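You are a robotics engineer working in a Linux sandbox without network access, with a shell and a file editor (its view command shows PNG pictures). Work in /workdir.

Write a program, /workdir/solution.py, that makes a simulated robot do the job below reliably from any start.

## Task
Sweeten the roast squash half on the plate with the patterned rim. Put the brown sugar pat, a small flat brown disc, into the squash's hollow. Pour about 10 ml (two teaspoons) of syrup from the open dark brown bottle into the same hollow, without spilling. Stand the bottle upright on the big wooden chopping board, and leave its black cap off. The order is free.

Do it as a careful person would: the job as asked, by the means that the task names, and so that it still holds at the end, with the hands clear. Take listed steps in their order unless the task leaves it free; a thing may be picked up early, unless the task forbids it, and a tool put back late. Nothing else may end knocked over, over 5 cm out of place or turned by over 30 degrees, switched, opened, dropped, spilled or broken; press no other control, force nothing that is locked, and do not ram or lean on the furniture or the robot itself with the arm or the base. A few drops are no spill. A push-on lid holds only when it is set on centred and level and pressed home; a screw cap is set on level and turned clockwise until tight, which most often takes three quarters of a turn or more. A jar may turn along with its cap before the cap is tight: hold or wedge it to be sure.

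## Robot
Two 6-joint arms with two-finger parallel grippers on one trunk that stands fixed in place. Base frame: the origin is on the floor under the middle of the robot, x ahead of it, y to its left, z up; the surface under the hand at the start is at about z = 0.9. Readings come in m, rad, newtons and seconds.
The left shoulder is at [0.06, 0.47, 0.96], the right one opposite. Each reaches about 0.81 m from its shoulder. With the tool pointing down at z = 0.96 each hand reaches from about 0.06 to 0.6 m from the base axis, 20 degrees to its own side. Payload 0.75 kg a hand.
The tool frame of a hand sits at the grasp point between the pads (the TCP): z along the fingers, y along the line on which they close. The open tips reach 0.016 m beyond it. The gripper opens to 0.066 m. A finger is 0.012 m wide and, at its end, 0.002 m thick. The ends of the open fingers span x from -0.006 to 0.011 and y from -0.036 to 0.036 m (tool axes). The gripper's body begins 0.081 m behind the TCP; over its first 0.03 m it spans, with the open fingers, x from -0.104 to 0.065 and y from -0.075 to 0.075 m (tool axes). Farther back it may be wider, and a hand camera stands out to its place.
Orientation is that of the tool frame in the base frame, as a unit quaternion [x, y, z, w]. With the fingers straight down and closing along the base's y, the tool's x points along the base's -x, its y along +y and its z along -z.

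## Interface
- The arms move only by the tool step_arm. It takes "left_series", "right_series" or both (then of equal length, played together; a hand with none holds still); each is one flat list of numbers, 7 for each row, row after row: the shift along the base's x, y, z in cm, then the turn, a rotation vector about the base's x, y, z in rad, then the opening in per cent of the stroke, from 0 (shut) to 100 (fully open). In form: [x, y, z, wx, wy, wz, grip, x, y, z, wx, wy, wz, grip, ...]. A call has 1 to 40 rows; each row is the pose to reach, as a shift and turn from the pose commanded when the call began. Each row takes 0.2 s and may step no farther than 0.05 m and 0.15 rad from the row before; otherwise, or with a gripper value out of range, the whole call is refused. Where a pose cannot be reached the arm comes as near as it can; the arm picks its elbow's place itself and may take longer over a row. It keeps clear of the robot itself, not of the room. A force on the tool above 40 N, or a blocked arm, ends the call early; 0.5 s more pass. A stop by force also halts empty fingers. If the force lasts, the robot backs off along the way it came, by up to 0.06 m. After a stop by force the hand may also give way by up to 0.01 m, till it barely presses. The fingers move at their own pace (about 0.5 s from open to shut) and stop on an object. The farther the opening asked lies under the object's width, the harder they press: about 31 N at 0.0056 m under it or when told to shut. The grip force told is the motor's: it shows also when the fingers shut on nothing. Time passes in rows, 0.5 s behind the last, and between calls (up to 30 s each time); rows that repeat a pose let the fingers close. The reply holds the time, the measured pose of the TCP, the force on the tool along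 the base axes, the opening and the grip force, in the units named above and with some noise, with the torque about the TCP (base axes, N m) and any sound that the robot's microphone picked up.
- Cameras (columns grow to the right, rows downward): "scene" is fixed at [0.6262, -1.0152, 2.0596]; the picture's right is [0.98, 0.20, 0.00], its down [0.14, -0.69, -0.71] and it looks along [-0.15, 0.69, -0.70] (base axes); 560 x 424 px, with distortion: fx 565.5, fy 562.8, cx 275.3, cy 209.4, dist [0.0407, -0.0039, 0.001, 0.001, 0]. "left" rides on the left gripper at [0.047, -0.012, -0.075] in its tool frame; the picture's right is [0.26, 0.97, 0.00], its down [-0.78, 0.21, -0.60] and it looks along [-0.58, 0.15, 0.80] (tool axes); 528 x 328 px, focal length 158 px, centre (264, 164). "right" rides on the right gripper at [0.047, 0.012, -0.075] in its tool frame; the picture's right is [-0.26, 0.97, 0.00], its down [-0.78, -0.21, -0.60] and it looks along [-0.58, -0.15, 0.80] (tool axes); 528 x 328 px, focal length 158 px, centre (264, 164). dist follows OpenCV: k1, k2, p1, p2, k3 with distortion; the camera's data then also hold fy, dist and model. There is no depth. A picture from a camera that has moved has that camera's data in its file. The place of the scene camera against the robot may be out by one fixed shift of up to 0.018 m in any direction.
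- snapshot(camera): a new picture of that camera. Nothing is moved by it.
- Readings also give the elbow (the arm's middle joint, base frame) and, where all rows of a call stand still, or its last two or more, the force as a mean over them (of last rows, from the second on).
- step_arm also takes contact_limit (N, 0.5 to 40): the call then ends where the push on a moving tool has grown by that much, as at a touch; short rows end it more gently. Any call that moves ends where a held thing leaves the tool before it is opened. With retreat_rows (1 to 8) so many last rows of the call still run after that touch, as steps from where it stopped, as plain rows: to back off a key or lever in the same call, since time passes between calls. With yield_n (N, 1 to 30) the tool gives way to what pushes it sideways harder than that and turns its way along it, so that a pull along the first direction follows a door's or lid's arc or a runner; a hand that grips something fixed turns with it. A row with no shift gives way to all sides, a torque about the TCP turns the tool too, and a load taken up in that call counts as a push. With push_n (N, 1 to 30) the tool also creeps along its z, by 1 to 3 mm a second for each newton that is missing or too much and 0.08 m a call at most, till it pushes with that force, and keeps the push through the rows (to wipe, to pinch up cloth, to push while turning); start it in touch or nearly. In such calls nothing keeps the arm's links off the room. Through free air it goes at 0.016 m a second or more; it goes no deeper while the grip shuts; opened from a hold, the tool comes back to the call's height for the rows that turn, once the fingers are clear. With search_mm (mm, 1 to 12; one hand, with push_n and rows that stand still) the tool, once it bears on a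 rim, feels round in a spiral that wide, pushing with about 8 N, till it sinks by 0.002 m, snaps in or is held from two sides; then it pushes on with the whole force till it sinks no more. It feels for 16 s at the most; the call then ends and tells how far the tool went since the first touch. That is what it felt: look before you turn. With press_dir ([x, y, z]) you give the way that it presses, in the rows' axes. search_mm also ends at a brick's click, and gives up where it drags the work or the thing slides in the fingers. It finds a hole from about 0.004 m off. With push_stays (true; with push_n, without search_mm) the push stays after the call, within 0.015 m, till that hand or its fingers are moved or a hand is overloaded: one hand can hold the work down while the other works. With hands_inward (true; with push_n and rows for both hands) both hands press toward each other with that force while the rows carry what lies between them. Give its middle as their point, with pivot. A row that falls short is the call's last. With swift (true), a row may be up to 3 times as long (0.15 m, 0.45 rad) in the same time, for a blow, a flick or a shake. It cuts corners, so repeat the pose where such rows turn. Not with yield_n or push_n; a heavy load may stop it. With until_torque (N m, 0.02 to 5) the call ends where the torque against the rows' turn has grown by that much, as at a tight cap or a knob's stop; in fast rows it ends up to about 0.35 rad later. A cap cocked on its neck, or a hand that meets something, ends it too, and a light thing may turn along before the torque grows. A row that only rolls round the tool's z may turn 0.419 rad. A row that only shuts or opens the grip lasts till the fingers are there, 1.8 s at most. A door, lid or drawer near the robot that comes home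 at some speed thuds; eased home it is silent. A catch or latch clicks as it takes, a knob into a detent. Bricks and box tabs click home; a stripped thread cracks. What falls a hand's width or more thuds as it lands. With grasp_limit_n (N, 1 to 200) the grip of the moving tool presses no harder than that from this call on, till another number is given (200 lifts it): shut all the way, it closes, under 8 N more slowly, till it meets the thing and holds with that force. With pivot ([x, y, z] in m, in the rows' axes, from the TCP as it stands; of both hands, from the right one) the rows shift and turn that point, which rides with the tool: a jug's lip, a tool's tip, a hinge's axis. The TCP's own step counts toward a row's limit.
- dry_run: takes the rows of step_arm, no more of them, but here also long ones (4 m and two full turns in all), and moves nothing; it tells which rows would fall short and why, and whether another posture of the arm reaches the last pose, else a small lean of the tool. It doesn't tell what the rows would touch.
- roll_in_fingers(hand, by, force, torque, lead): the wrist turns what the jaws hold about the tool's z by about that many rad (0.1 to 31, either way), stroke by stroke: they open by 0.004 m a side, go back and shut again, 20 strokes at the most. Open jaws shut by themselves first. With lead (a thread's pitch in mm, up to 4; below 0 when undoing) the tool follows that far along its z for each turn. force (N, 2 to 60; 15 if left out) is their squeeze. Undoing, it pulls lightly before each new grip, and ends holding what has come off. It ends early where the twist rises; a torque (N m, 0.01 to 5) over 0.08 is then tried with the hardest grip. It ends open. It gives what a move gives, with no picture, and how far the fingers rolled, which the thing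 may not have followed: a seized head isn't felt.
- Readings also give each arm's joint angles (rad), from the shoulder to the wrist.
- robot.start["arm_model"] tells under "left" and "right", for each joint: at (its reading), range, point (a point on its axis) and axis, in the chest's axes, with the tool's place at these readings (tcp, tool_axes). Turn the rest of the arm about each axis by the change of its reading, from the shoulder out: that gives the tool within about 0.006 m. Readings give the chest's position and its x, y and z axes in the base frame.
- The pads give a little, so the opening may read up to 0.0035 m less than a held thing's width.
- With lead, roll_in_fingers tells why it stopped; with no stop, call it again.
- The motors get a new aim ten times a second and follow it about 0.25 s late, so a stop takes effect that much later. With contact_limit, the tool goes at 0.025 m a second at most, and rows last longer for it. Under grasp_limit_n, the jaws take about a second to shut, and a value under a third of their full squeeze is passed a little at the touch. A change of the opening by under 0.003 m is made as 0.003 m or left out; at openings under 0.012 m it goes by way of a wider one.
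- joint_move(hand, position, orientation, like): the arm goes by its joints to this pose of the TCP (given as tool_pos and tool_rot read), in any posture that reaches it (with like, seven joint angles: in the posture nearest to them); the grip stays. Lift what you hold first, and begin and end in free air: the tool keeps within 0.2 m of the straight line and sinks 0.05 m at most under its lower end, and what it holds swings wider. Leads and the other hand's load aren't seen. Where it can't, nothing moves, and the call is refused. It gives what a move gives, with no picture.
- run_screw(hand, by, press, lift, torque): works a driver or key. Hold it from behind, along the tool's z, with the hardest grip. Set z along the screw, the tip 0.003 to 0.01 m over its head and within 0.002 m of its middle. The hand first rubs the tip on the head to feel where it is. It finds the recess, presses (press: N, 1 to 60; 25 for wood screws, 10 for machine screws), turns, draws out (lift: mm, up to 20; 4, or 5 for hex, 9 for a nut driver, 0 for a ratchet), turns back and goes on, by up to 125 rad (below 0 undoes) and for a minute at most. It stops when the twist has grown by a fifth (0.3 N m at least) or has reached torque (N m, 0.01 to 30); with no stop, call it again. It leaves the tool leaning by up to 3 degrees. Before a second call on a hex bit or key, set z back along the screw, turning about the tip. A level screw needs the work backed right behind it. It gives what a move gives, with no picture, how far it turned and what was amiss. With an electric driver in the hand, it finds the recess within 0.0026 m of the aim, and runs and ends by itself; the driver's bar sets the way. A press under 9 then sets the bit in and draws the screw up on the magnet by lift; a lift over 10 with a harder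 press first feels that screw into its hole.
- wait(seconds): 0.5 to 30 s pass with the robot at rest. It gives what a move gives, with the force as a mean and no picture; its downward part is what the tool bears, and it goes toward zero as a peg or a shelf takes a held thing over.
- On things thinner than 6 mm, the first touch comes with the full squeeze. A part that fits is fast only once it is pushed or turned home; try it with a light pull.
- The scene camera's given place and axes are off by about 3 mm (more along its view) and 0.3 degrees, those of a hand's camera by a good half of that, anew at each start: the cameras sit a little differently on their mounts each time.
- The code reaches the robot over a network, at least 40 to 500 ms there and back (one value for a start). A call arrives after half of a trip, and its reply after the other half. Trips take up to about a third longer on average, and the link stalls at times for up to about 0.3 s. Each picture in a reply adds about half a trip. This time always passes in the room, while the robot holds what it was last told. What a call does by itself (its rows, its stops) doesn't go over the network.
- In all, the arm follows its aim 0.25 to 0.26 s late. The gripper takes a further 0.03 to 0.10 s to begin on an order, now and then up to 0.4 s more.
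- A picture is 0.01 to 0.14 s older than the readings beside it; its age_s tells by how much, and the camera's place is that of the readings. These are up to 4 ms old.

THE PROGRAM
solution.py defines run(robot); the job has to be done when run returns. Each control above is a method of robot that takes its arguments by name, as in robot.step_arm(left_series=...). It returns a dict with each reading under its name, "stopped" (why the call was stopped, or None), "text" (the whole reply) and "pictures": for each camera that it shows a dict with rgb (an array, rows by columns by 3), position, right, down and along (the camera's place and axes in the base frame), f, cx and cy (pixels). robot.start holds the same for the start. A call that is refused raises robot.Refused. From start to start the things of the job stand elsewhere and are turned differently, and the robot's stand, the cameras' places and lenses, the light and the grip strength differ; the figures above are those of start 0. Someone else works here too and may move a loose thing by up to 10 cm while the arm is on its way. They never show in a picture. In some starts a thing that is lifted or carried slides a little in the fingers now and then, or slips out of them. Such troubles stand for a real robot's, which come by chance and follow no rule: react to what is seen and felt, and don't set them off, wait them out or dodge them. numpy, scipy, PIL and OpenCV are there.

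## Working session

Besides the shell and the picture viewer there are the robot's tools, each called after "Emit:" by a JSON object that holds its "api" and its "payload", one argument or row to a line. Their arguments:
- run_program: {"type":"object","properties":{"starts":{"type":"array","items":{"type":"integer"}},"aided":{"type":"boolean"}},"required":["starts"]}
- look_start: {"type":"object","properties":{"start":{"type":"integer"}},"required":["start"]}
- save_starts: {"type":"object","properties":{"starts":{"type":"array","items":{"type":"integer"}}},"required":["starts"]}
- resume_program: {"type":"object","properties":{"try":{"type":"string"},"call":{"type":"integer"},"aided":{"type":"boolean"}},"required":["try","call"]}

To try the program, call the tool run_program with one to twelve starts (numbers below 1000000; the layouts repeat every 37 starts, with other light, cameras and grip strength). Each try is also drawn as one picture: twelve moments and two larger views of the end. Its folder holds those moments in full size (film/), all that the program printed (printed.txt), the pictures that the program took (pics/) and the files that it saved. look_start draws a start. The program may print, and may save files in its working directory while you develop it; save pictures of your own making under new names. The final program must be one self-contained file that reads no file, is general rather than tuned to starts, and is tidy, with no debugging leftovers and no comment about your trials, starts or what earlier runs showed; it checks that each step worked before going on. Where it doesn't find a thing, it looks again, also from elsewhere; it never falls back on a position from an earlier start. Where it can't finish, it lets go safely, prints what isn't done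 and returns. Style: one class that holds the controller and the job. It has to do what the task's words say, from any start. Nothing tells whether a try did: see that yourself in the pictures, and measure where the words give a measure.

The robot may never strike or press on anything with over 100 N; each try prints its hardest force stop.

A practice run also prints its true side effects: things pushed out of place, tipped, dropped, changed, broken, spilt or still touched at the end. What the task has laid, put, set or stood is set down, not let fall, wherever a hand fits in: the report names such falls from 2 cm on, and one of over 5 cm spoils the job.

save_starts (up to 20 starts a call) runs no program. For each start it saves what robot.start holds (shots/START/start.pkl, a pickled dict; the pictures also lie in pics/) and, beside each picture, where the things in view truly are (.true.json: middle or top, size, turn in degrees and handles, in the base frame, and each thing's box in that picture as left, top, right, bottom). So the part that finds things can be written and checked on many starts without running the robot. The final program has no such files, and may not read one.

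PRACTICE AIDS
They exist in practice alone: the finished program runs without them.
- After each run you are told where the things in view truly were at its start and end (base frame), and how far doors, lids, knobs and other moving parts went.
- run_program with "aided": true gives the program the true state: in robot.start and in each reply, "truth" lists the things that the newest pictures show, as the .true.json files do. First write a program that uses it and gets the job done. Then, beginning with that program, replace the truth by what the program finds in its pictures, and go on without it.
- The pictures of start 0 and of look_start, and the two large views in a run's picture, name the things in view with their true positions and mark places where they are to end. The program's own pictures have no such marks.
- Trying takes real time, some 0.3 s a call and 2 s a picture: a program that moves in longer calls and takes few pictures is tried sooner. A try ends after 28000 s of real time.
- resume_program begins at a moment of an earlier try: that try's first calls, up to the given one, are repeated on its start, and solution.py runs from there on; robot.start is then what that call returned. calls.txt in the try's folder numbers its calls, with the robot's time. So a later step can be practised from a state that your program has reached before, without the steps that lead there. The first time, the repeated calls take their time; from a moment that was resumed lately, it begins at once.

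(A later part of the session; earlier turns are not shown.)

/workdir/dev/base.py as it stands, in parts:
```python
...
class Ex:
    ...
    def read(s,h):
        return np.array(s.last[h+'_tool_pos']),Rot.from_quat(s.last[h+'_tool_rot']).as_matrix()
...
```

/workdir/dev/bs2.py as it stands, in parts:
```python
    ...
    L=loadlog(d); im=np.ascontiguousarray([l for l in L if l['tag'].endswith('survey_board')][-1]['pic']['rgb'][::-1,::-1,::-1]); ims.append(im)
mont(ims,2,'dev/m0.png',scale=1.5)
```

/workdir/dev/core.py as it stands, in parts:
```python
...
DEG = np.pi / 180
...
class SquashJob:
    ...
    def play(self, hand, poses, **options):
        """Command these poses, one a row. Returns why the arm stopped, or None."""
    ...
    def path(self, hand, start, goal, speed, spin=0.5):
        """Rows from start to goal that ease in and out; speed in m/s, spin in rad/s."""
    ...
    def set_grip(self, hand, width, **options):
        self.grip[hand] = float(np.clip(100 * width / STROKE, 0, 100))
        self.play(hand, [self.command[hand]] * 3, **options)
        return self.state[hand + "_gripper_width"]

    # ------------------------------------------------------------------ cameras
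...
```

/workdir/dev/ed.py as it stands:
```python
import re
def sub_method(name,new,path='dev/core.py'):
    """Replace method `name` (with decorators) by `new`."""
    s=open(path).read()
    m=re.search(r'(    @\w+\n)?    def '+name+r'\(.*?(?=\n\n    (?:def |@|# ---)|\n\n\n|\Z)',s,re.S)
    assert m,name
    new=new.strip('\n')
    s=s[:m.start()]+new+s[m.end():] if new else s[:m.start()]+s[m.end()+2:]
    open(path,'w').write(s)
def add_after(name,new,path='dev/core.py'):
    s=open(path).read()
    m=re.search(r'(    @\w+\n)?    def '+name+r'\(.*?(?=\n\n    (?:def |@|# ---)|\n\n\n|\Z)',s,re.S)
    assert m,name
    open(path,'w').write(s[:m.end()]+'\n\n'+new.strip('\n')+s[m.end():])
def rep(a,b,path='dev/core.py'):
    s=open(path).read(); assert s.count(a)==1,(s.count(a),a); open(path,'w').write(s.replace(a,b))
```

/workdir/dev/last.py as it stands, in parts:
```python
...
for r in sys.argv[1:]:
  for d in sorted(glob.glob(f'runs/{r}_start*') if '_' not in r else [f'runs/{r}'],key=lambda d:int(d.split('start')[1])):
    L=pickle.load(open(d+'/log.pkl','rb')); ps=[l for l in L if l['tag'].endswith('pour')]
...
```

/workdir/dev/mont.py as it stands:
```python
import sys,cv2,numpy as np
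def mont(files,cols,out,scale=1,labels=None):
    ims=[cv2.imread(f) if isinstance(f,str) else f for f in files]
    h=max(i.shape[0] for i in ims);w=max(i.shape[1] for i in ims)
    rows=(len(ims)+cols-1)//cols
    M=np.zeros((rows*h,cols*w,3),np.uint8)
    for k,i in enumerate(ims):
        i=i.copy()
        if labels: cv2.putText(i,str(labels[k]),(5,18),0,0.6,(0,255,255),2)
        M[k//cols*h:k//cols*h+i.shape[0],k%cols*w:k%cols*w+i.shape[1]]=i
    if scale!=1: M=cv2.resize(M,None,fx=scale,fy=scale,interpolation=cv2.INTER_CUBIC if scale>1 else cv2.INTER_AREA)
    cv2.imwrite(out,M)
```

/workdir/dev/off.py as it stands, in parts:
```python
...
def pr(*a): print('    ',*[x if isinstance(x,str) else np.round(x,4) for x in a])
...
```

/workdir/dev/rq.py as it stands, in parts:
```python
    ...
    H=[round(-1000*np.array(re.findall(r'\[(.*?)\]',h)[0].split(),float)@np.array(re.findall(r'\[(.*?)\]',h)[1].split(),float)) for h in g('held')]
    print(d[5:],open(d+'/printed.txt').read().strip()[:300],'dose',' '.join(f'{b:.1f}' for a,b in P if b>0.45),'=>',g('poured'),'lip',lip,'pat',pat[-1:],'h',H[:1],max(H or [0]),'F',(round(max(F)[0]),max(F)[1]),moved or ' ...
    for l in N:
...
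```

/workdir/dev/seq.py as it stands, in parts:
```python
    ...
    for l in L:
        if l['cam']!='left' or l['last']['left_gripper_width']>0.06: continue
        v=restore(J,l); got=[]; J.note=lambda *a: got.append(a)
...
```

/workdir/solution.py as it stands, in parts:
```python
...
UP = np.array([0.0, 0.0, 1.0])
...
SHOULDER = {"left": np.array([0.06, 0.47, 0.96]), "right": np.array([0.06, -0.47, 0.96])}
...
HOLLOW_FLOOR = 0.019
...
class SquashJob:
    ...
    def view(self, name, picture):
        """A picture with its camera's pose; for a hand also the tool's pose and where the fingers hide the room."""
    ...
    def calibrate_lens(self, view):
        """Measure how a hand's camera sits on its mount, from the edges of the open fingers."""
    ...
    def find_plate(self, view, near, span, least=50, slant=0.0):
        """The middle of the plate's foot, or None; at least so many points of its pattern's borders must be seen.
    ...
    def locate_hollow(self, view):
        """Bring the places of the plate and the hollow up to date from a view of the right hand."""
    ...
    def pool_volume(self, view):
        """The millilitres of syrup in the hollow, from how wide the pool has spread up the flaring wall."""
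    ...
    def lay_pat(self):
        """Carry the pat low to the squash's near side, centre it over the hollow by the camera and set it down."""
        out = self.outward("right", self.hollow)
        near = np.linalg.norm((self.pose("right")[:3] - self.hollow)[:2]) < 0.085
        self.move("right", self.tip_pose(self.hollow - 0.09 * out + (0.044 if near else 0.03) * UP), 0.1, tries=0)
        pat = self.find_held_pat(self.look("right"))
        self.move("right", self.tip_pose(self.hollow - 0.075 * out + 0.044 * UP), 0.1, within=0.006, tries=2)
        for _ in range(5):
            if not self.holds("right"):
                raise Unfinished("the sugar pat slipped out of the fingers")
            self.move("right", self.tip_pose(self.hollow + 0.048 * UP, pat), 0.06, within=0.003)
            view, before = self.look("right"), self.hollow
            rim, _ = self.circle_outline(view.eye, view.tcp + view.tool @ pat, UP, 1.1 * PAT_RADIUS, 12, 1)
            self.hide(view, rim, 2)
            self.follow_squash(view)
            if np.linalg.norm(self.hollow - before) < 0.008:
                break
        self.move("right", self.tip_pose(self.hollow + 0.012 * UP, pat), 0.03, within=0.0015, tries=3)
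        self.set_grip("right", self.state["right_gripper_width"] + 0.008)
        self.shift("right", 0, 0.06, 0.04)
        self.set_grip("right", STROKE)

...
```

```bash
cd /workdir && grep -n "set_grip" solution.py | grep -v "^.*:  *self.set_grip" ; ls runs/060_start123 runs/060_start123/pics | head -30; cat runs/060_start123/pics/$(ls runs/060_start123/pics | grep right.json | tail -1); head -20 runs/060_start123/calls.txt | cut -c1-200; cat dev/off.py
```

```text
217:    def set_grip(self, hand, width, **options):
runs/060_start123:
calls.txt
film
film.png
log.pkl
moves.txt
notes.txt
pics
printed.txt
solution.py

runs/060_start123/pics:
000_left.json
000_left.png
000_right.json
000_right.png
000_scene.json
000_scene.png
003_scene.json
003_scene.png
004_scene.json
004_scene.png
007_right.json
007_right.png
011_right.json
011_right.png
018_right.json
018_right.png
020_right.json
020_right.png
{"position": [0.3383, -0.1146, 1.0629], "right": [0.7721, -0.6306, -0.0798], "down": [-0.6202, -0.7198, -0.312], "along": [0.1392, 0.2904, -0.9467], "f": 157.6, "cx": 264.0, "cy": 164.0, "age_s": 0.042}1 1.9 s joint_move
2 5.0 s joint_move
3 5.2 s snapshot
4 5.8 s snapshot
5 11.2 s step_arm
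6 11.5 s snapshot
7 15.4 s step_arm
8 16.3 s step_arm
9 16.6 s snapshot
10 17.6 s step_arm
11 18.5 s step_arm
12 19.5 s step_arm
13 20.4 s step_arm
14 21.3 s step_arm
15 21.5 s snapshot
16 22.8 s step_arm
17 22.9 s snapshot
18 24.2 s step_arm
19 25.4 s step_arm
20 26.5 s step_arm
import sys,pickle,json,os,time; sys.path.insert(0,'dev')
from types import SimpleNamespace
import numpy as np, cv2
from mont import mont
from vis import draw
import core
from core import *
np.set_printoptions(suppress=True,linewidth=200)
def start(i):
    s=pickle.load(open(f'shots/{i}/start.pkl','rb')); T={}
    for c in ['scene','left','right']:
        for t in json.load(open(f'shots/{i}/pics/000_{c}.true.json'))['things']: T[t['name']]=t
    return s,T
def job(i):
    s,T=start(i); J=SquashJob(SimpleNamespace(start=s))
    for h in('left','right'): J.calibrate_lens(J.view(h,s['pictures'][h]))
    return J,s,T
def foot(t): return np.r_[t['centre'][:2],t['foot_top_z'][0]]
def logview(J,l):
    J.state=l['last']; return J.view(l['cam'],l['pic'])
def crop(im,uv,k,w=200):
    c=((uv.max(0)+uv.min(0))/2*k).astype(int); p=cv2.copyMakeBorder(im,w,w,w,w,0); c=np.clip(c,0,[im.shape[1],im.shape[0]]); return p[c[1]:c[1]+2*w,c[0]:c[0]+2*w]
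def pr(*a): print('    ',*[x if isinstance(x,str) else np.round(x,4) for x in a])
def tr(l,name):
    for t in l['truth'] or []:
        if t['name']==name: return t
def loadlog(run): return pickle.load(open(f'runs/{run}/log.pkl','rb'))
def restore(J,l):
    for k,v in pickle.loads(l['mem']).items():
        if k!='tag': setattr(J,k,v)
    return logview(J,l)
```

```bash
cd /workdir && python3 - <<'EOF'
import sys; sys.path.insert(0,'dev')
from ed import *
rep('''        self.play(hand, [self.command[hand]] * 3, **options)
        return self.state[hand + "_gripper_width"]
''','''        self.play(hand, [self.command[hand]] * 3, **options)
''')
EOF
python3 dev/final.py; cp dev/core.py dev/core_v9.py; ls runs/060_start123/pics | grep png | tr '\n' ' '
```

```text
1116 lines; longest 120
000_left.png 000_right.png 000_scene.png 003_scene.png 004_scene.png 007_right.png 011_right.png 018_right.png 020_right.png 029_right.png 034_right.png 039_right.png 044_right.png 050_right.png 059_right.png 062_right.png 065_left.png 066_scene.png 069_left.png 077_left.png 082_left.png 085_left.png 089_left.png 096_left.png 111_left.png 112_scene.png 114_left.png 117_left.png 121_left.png 123_left.png 126_left.png 131_left.png 134_right.png 139_left.png 143_left.png 147_right.png 148_left.png 151_right.png 152_left.png 154_right.png 155_left.png 157_right.png 158_left.png 161_right.png 162_left.png 164_right.png 165_left.png 167_right.png 168_left.png 171_right.png 172_left.png 174_right.png 175_left.png 177_right.png 178_left.png 181_right.png 182_left.png 184_right.png 185_left.png 187_right.png 188_left.png 190_right.png 191_left.png 194_right.png 195_left.png 197_right.png 198_left.png 199_right.png 209_scene.png 212_left.png 214_left.png 237_left.png 
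```

Emit:
{"api": "run_program", "payload": {
  "starts": [125,126,127,128],
  "aided": false
}}

```text
start 125: the program ran to its end; ended at 220 s after 160 calls; force stops 0; side effects: none; picture: runs/061_start125/film.png
truly, at the start (base frame, m): brown sugar pat middle [0.365, -0.333, 0.905], turned -139.0 degrees; squash top [0.41, 0.0, 0.919], turned -90.0 degrees; maple syrup bottle middle [0.399, 0.235, 0.975], turned 159.0 degrees; roast squash half middle [0.406, -0.007, 0.927], turned -90.0 degrees; butcher block board middle [0.774, 0.533, 0.919], turned -90.0 degrees; patterned plate middle [0.41, 0.0, 0.913], turned -90.0 degrees; syrup bottle cap middle [0.45, 0.35, 0.909], turned -90.0 degrees; steel vanilla cup middle [0.615, 0.282, 0.953], turned -90.0 degrees; mug middle [0.66, -0.06, 0.947], turned 110.0 degrees; cinnamon stick middle [0.603, 0.437, 0.942], turned -148.0 degrees
truly, at the end (base frame, m): squash top [0.41, 0.0, 0.919], turned -90.0 degrees; maple syrup bottle middle [0.715, 0.539, 1.013], turned -164.0 degrees; roast squash half middle [0.406, -0.007, 0.927], turned -90.0 degrees; butcher block board middle [0.774, 0.533, 0.919], turned -90.0 degrees; syrup bottle cap middle [0.45, 0.35, 0.909], turned -90.0 degrees; cinnamon stick middle [0.603, 0.437, 0.942], turned -148.0 degrees; spice grater middle [0.576, 0.625, 0.947], turned -93.0 degrees; steel vanilla cup middle [0.615, 0.282, 0.953], turned -90.0 degrees
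truly, parts that move: top baking cabinet drawer slides from 0 (shut) to 475 (open) mm: 0 at the start, 0 to 0 on the way, 0 at the end; third baking cabinet drawer slides from 0 (shut) to 475 (open) mm: 0 at the start, 0 to 0 on the way, 0 at the end; dial turns from 0 (shut) to 355 (open) degrees: 0 at the start, 0 to 0 on the way, 0 at the end; kitchen scale tare button slides from 0 (shut) to 2 (open) mm: -0 at the start, -0 to -0 on the way, -0 at the end; mill crank turns from 0 (shut) to 360 (open) degrees: 0 at the start, 0 to 0 on the way, 0 at the end; pepper mill plunger slides from 0 (shut) to 16 (open) mm: -0 at the start, -0 to -0 on the way, -0 at the end

start 126: the program ran to its end; ended at 211 s after 168 calls; force stops 0; side effects: none; picture: runs/061_start126/film.png
truly, at the start (base frame, m): brown sugar pat middle [0.318, -0.444, 0.905], turned -70.0 degrees; squash top [0.41, -0.15, 0.919], turned -90.0 degrees; maple syrup bottle middle [0.432, 0.124, 0.975], turned 66.0 degrees; roast squash half middle [0.406, -0.157, 0.927], turned -90.0 degrees; butcher block board middle [0.819, 0.409, 0.919], turned 176.0 degrees; patterned plate middle [0.41, -0.15, 0.913], turned -90.0 degrees; syrup bottle cap middle [0.45, 0.2, 0.909], turned -90.0 degrees; cinnamon stick middle [0.546, 0.235, 0.942], turned 170.0 degrees; cinnamon stick middle [0.55, 0.254, 0.942], turned 175.0 degrees; cinnamon stick middle [0.554, 0.272, 0.942], turned -180.0 degrees; whole nutmeg middle [0.555, 0.333, 0.949], turned 164.0 degrees; mug middle [0.66, -0.21, 0.947], turned 110.0 degrees; nutmeg dish middle [0.556, 0.345, 0.949], turned 176.0 degrees; whole nutmeg middle [0.557, 0.357, 0.949], turned -176.0 degrees
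truly, at the end (base frame, m): squash top [0.41, -0.15, 0.919], turned -90.0 degrees; maple syrup bottle middle [0.674, 0.421, 1.013], turned 105.0 degrees; roast squash half middle [0.406, -0.157, 0.927], turned -90.0 degrees; butcher block board middle [0.819, 0.409, 0.919], turned 176.0 degrees; tasting spoon middle [0.568, 0.47, 0.945], turned -91.0 degrees; whole nutmeg middle [0.557, 0.357, 0.949], turned -176.0 degrees; nutmeg dish middle [0.556, 0.345, 0.949], turned 176.0 degrees; whole nutmeg middle [0.555, 0.333, 0.949], turned 164.0 degrees; steel vanilla cup middle [0.579, 0.584, 0.953], turned 176.0 degrees; patterned plate middle [0.41, -0.15, 0.913], turned -90.0 degrees; cinnamon stick middle [0.554, 0.272, 0.942], turned -180.0 degrees; cinnamon stick middle [0.55, 0.254, 0.942], turned 175.0 degrees; cinnamon stick middle [0.546, 0.235, 0.942], turned 170.0 degrees; syrup bottle cap middle [0.45, 0.2, 0.909], turned -90.0 degrees; top baking cabinet drawer middle [0.477, -0.52, 0.779], slid to 0.0 (shut 0.0, open 0.475)
truly, parts that move: top baking cabinet drawer slides from 0 (shut) to 475 (open) mm: 0 at the start, 0 to 0 on the way, 0 at the end; dial turns from 0 (shut) to 355 (open) degrees: 0 at the start, 0 to 0 on the way, 0 at the end; pepper mill plunger slides from 0 (shut) to 16 (open) mm: -0 at the start, -0 to -0 on the way, -0 at the end; mill hatch turns from 0 (shut) to 40 (open) degrees: 0 at the start, 0 to 0 on the way, 0 at the end; mill crank turns from 0 (shut) to 360 (open) degrees: 0 at the start, 0 to 0 on the way, 0 at the end

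start 127: the program ran to its end; ended at 229 s after 154 calls; force stops 0; side effects: none; picture: runs/061_start127/film.png
truly, at the start (base frame, m): brown sugar pat middle [0.465, -0.287, 0.905], turned 77.0 degrees; squash top [0.41, -0.05, 0.919], turned -90.0 degrees; maple syrup bottle middle [0.372, 0.25, 0.975], turned -89.0 degrees; roast squash half middle [0.406, -0.057, 0.927], turned -90.0 degrees; butcher block board middle [0.774, 0.483, 0.919], turned -90.0 degrees; patterned plate middle [0.41, -0.05, 0.913], turned -90.0 degrees; syrup bottle cap middle [0.45, 0.3, 0.909], turned -90.0 degrees; steel vanilla cup middle [0.615, 0.232, 0.953], turned -90.0 degrees; top baking cabinet drawer middle [0.477, -0.42, 0.779], slid to 0.0 (shut 0.0, open 0.475)
truly, at the end (base frame, m): squash top [0.409, -0.05, 0.919], turned -90.0 degrees; maple syrup bottle middle [0.721, 0.491, 1.013], turned -51.0 degrees; roast squash half middle [0.405, -0.057, 0.927], turned -90.0 degrees; butcher block board middle [0.774, 0.483, 0.919], turned -90.0 degrees; syrup bottle cap middle [0.45, 0.3, 0.909], turned -90.0 degrees; spice grater middle [0.576, 0.575, 0.947], turned -93.0 degrees; cinnamon stick middle [0.603, 0.387, 0.942], turned -148.0 degrees; steel vanilla cup middle [0.615, 0.232, 0.953], turned -90.0 degrees; patterned plate middle [0.41, -0.05, 0.913], turned -90.0 degrees
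truly, parts that move: top baking cabinet drawer slides from 0 (shut) to 475 (open) mm: 0 at the start, 0 to 0 on the way, 0 at the end; second baking cabinet drawer slides from 0 (shut) to 475 (open) mm: 0 at the start, 0 to 0 on the way, 0 at the end; toaster oven door turns from 0 (shut) to 88 (open) degrees: -0 at the start, -0 to -0 on the way, -0 at the end; third baking cabinet drawer slides from 0 (shut) to 475 (open) mm: 0 at the start, 0 to 0 on the way, 0 at the end; dial turns from 0 (shut) to 355 (open) degrees: 0 at the start, 0 to 0 on the way, 0 at the end; kitchen scale tare button slides from 0 (shut) to 2 (open) mm: -0 at the start, -0 to -0 on the way, -0 at the end; mill crank turns from 0 (shut) to 360 (open) degrees: 0 at the start, 0 to 0 on the way, 0 at the end; pepper mill plunger slides from 0 (shut) to 16 (open) mm: -0 at the start, -0 to -0 on the way, -0 at the end

start 128: the program ran to its end; ended at 208 s after 152 calls; force stops 0; side effects: none; picture: runs/061_start128/film.png
truly, at the start (base frame, m): brown sugar pat middle [0.321, -0.317, 0.905], turned 50.0 degrees; squash top [0.41, 0.0, 0.919], turned -90.0 degrees; maple syrup bottle middle [0.427, 0.267, 0.975], turned 152.0 degrees; roast squash half middle [0.406, -0.007, 0.927], turned -90.0 degrees; butcher block board middle [0.774, 0.533, 0.919], turned -90.0 degrees; patterned plate middle [0.41, 0.0, 0.913], turned -90.0 degrees; syrup bottle cap middle [0.45, 0.35, 0.909], turned -90.0 degrees; steel vanilla cup middle [0.615, 0.282, 0.953], turned -90.0 degrees; mug middle [0.66, -0.06, 0.947], turned 110.0 degrees; cinnamon stick middle [0.603, 0.437, 0.942], turned -148.0 degrees
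truly, at the end (base frame, m): squash top [0.406, -0.001, 0.919], turned -88.0 degrees; maple syrup bottle middle [0.724, 0.551, 1.013], turned -173.0 degrees; roast squash half middle [0.402, -0.009, 0.927], turned -88.0 degrees; butcher block board middle [0.774, 0.533, 0.919], turned -90.0 degrees; syrup bottle cap middle [0.45, 0.35, 0.909], turned -90.0 degrees; cinnamon stick middle [0.603, 0.437, 0.942], turned -148.0 degrees; spice grater middle [0.576, 0.625, 0.947], turned -93.0 degrees; steel vanilla cup middle [0.615, 0.282, 0.953], turned -90.0 degrees
truly, parts that move: top baking cabinet drawer slides from 0 (shut) to 475 (open) mm: 0 at the start, 0 to 0 on the way, 0 at the end; second baking cabinet drawer slides from 0 (shut) to 475 (open) mm: 0 at the start, 0 to 0 on the way, 0 at the end; dial turns from 0 (shut) to 355 (open) degrees: 0 at the start, 0 to 0 on the way, 0 at the end; kitchen scale tare button slides from 0 (shut) to 2 (open) mm: -0 at the start, -0 to -0 on the way, -0 at the end; mill crank turns from 0 (shut) to 360 (open) degrees: 0 at the start, 0 to 0 on the way, 0 at the end; pepper mill plunger slides from 0 (shut) to 16 (open) mm: -0 at the start, -0 to -0 on the way, -0 at the end
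```

```bash
cd /workdir && diff -q solution.py runs/061_start125/solution.py; cat > dev/ev.py <<'EOF'
"""Check unaided runs from their saved pictures: ev.py RUN... -> pool volume, montage (pat laid | pool | end)."""
from off import *
import glob
def pic(p):
    d=json.load(open(p[:-4]+'.json')); d['rgb']=cv2.imread(p)[...,::-1].copy(); return d
ims=[];lab=[]
for r in sys.argv[1:]:
  for d in sorted(glob.glob(f'runs/{r}_start*') if '_' not in r else [f'runs/{r}'],key=lambda d:int(d.split('start')[1])):
    P=sorted(glob.glob(d+'/pics/*.png'),key=lambda p:int(os.path.basename(p).split('_')[0])); cam=[p.split('_')[-1][:-4] for p in P]
    R=[i for i,c in enumerate(cam) if c=='right']; last=R[-1]
    # the pour: right pictures at the same place as the last one
    pos=lambda i:np.array(json.load(open(P[i][:-4]+'.json'))['position'])
    seq=[]
    for i in R[::-1]:
        if np.linalg.norm(pos(i)-pos(last))>0.004: break
        seq.append(i)
    seq=seq[::-1]
    J=SquashJob.__new__(SquashJob); J.state={'left_gripper_width':0.066,'right_gripper_width':0.066}
    J.lens_shift={h:np.zeros(3) for h in SHOULDER}; J.lean={h:np.zeros(3) for h in SHOULDER}
    J.calibrate_lens(J.view('right',pic(d+'/pics/000_right.png')))
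    sc=[p for p,c in zip(P,cam) if c=='scene']
    J.plate=J.find_plate(J.view('scene',pic(sc[0])),np.array([0.42,-0.15,0.9]),0.35); J.hollow=J.plate+HOLLOW_FLOOR*UP
    for _ in range(2): ok=J.locate_hollow(J.view('right',pic(P[seq[0]])))
    V=[J.pool_volume(J.view('right',pic(P[i]))) for i in seq]
    print(d[5:],repr(open(d+'/printed.txt').read().strip()[:200]),ok,'dry %.1f'%V[0],'ml:',' '.join('%.1f'%(v-V[0]) for v in V[1:] if v-V[0]>0.45))
    g=lambda p:np.ascontiguousarray((255*(cv2.imread(p)/255)**.8).astype(np.uint8)[0:290,110:440])
    a,b=g(P[seq[0]]),g(P[last]); e=cv2.imread(sorted(glob.glob(d+'/film/*.png'))[-1]) if glob.glob(d+'/film/*.png') else None
    ims+=[a,b]; lab+=[d[5:]+' before',d[5:]+' %.1f ml'%(V[-1]-V[0])]
mont(ims,6 if len(ims)>8 else 4,'dev/m0.png',labels=lab)
EOF
python3 dev/ev.py 061; ls runs/061_start125/film
```

```text
061_start125 '' True dry 10.1 ml: 2.2 4.5 7.3 9.8 12.8 13.0
061_start126 '' True dry 3.6 ml: 2.0 4.2 6.2 8.4 9.7 9.9
061_start127 '' True dry 3.8 ml: 1.6 3.6 5.4 8.3 10.0 10.1
061_start128 '' True dry 3.7 ml: 0.8 2.7 4.6 6.8 8.9 9.1
00_0s.png
01_10s.png
02_28s.png
03_48s.png
04_60s.png
05_78s.png
06_94s.png
07_114s.png
08_134s.png
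09_163s.png
10_189s.png
11_220s.png
```

View /workdir/dev/m0.png

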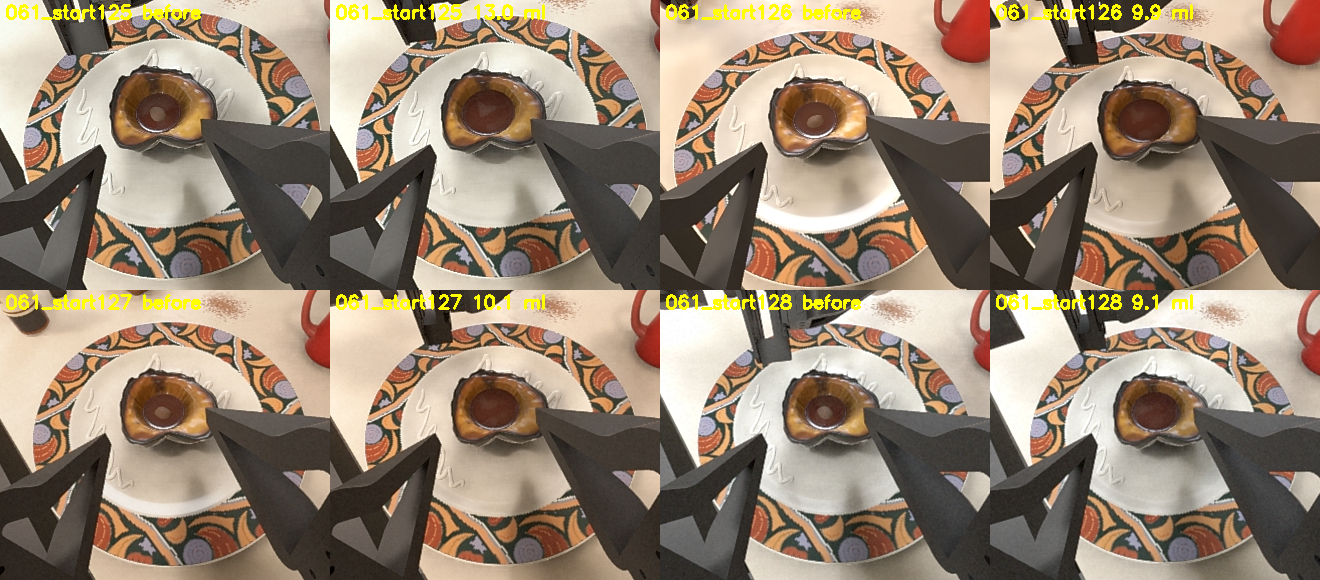

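```bash
cd /workdir && cat > dev/t1.py <<'EOF'
from off import *
import glob
d='runs/061_start125'
def pic(p):
    x=json.load(open(p[:-4]+'.json')); x['rgb']=cv2.imread(p)[...,::-1].copy(); return x
P=sorted(glob.glob(d+'/pics/*_right.png'))
J=SquashJob.__new__(SquashJob); J.state={'left_gripper_width':0.066,'right_gripper_width':0.066}
J.note=lambda *a: pr(*a)
J.lens_shift={h:np.zeros(3) for h in SHOULDER}; J.lean={h:np.zeros(3) for h in SHOULDER}
J.calibrate_lens(J.view('right',pic(P[0])))
sc=sorted(glob.glob(d+'/pics/*_scene.png'))
J.plate=J.find_plate(J.view('scene',pic(sc[0])),np.array([0.42,-0.15,0.9]),0.35); J.hollow=J.plate+HOLLOW_FLOOR*UP
for p in P[1:]:
    x=pic(p); print(os.path.basename(p),x['position'],x['along'])
    if p==P[1] or int(os.path.basename(p)[:3])>45:
        v=J.view('right',x); J.locate_hollow(v); pr('lean',J.lean['right']/DEG,'vol',J.pool_volume(v))
        if int(os.path.basename(p)[:3])>115: break
EOF
python3 dev/t1.py
```

```text
     plate scene [ 0.4104 -0.0068  0.8941] 0.8792 211
006_right.png [0.3166, -0.1305, 1.1596] [0.1452, 0.2853, -0.9474]
     plate right [0.4134 0.0226 0.9143] 0.6959 135
     hollow [0.4058 0.0173 0.9391] 0.75 36 0.0008 42 48
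     lean [ 1.9988 -0.1751  0.    ] vol 2.8597
011_right.png [0.3658, -0.3529, 1.1012] [-0.3664, -0.085, -0.9265]
013_right.png [0.3815, -0.3342, 1.0475] [-0.3808, -0.1023, -0.919]
015_right.png [0.3858, -0.3268, 1.0179] [-0.376, -0.1034, -0.9209]
022_right.png [0.388, -0.3232, 1.0035] [-0.3772, -0.1113, -0.9194]
029_right.png [0.3721, -0.0467, 1.0701] [-0.2544, -0.2585, -0.9319]
032_right.png [0.4184, 0.0265, 1.0761] [-0.2416, -0.2277, -0.9433]
035_right.png [0.4188, 0.0257, 1.0663] [-0.2489, -0.2671, -0.931]
044_right.png [0.3434, -0.0731, 1.0686] [0.1401, 0.2834, -0.9487]
072_right.png [0.3413, -0.0741, 1.072] [0.1391, 0.2927, -0.9461]
     plate right [0.4013 0.0142 0.9116] 0.9553 171
     hollow [0.3998 0.0115 0.9322] 0.8958 43 0.0011 40 48
     lean [1.9234 2.552  0.    ] vol 3.5306
085_right.png [0.3409, -0.0747, 1.074] [0.1415, 0.296, -0.9447]
     plate right [0.3988 0.0111 0.9083] 0.905 162
     hollow [0.3995 0.0114 0.9323] 0.8958 43 0.001 42 48
     lean [2.0711 2.5173 0.    ] vol 3.5265
089_right.png [0.3408, -0.0748, 1.0743] [0.1418, 0.2965, -0.9445]
     plate right [0.3986 0.0112 0.9083] 0.9162 164
     hollow [0.3994 0.0114 0.9322] 0.875 42 0.001 41 48
     lean [2.0695 2.5681 0.    ] vol 3.4741
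092_right.png [0.341, -0.0747, 1.0746] [0.1423, 0.2967, -0.9443]
     plate right [0.3989 0.0112 0.9083] 0.9385 168
     hollow [0.3998 0.0115 0.9323] 0.8958 43 0.001 42 48
     lean [2.0733 2.5594 0.    ] vol 3.3949
096_right.png [0.341, -0.0748, 1.0748] [0.1426, 0.2971, -0.9441]
     plate right [0.3989 0.0111 0.9082] 0.9162 164
     hollow [0.3998 0.0115 0.9322] 0.9375 45 0.001 42 48
     lean [2.0815 2.5765 0.    ] vol 3.438
099_right.png [0.3409, -0.0748, 1.0751] [0.1429, 0.2975, -0.944]
     plate right [0.3989 0.0111 0.9083] 0.9162 164
     hollow [0.3998 0.0115 0.9324] 0.875 42 0.0009 41 48
     lean [2.0124 2.5352 0.    ] vol 3.3981
103_right.png [0.3407, -0.075, 1.0752] [0.1429, 0.2978, -0.9438]
     plate right [0.3988 0.011  0.9082] 0.9162 164
     hollow [0.3996 0.0113 0.9322] 0.875 42 0.001 43 48
     lean [2.0386 2.5321 0.    ] vol 3.4599
106_right.png [0.3407, -0.075, 1.0754] [0.1432, 0.2982, -0.9437]
     plate right [0.3988 0.0112 0.9082] 0.9106 163
     hollow [0.3995 0.0115 0.9322] 0.8958 43 0.0009 44 48
     lean [2.0809 2.5094 0.    ] vol 3.359
110_right.png [0.3406, -0.0751, 1.0756] [0.1434, 0.2985, -0.9436]
     plate right [0.3987 0.0111 0.9083] 0.905 162
     hollow [0.3995 0.0113 0.9323] 0.9375 45 0.001 46 48
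     lean [2.0498 2.4569 0.    ] vol 3.4667
113_right.png [0.3407, -0.075, 1.0759] [0.1437, 0.2987, -0.9434]
     plate right [0.3988 0.0113 0.9084] 0.8994 161
     hollow [0.3996 0.0116 0.9323] 0.9167 44 0.001 45 48
     lean [2.0879 2.5218 0.    ] vol 3.451
117_right.png [0.3407, -0.075, 1.076] [0.1439, 0.299, -0.9433]
     plate right [0.3989 0.0112 0.9083] 0.933 167
     hollow [0.3997 0.0115 0.9323] 0.8958 43 0.001 43 48
     lean [2.0156 2.5407 0.    ] vol 3.4868
```

```bash
cd /workdir && python3 - <<'EOF'
s=open('dev/ev.py').read()
s=s.replace("    for _ in range(2): ok=J.locate_hollow(J.view('right',pic(P[seq[0]])))\n","    for i in (R[1],seq[0],seq[0]): ok=J.locate_hollow(J.view('right',pic(P[i])))\n")
open('dev/ev.py','w').write(s)
EOF
python3 dev/ev.py 061
```

```text
061_start125 '' True dry 3.5 ml: 1.7 3.4 5.5 7.5 9.8 9.9
061_start126 '' True dry 3.6 ml: 1.9 4.2 6.2 8.3 9.7 9.9
061_start127 '' True dry 3.7 ml: 1.6 3.6 5.4 8.3 10.0 10.1
061_start128 '' True dry 3.7 ml: 0.8 2.7 4.7 6.8 8.9 9.1
```

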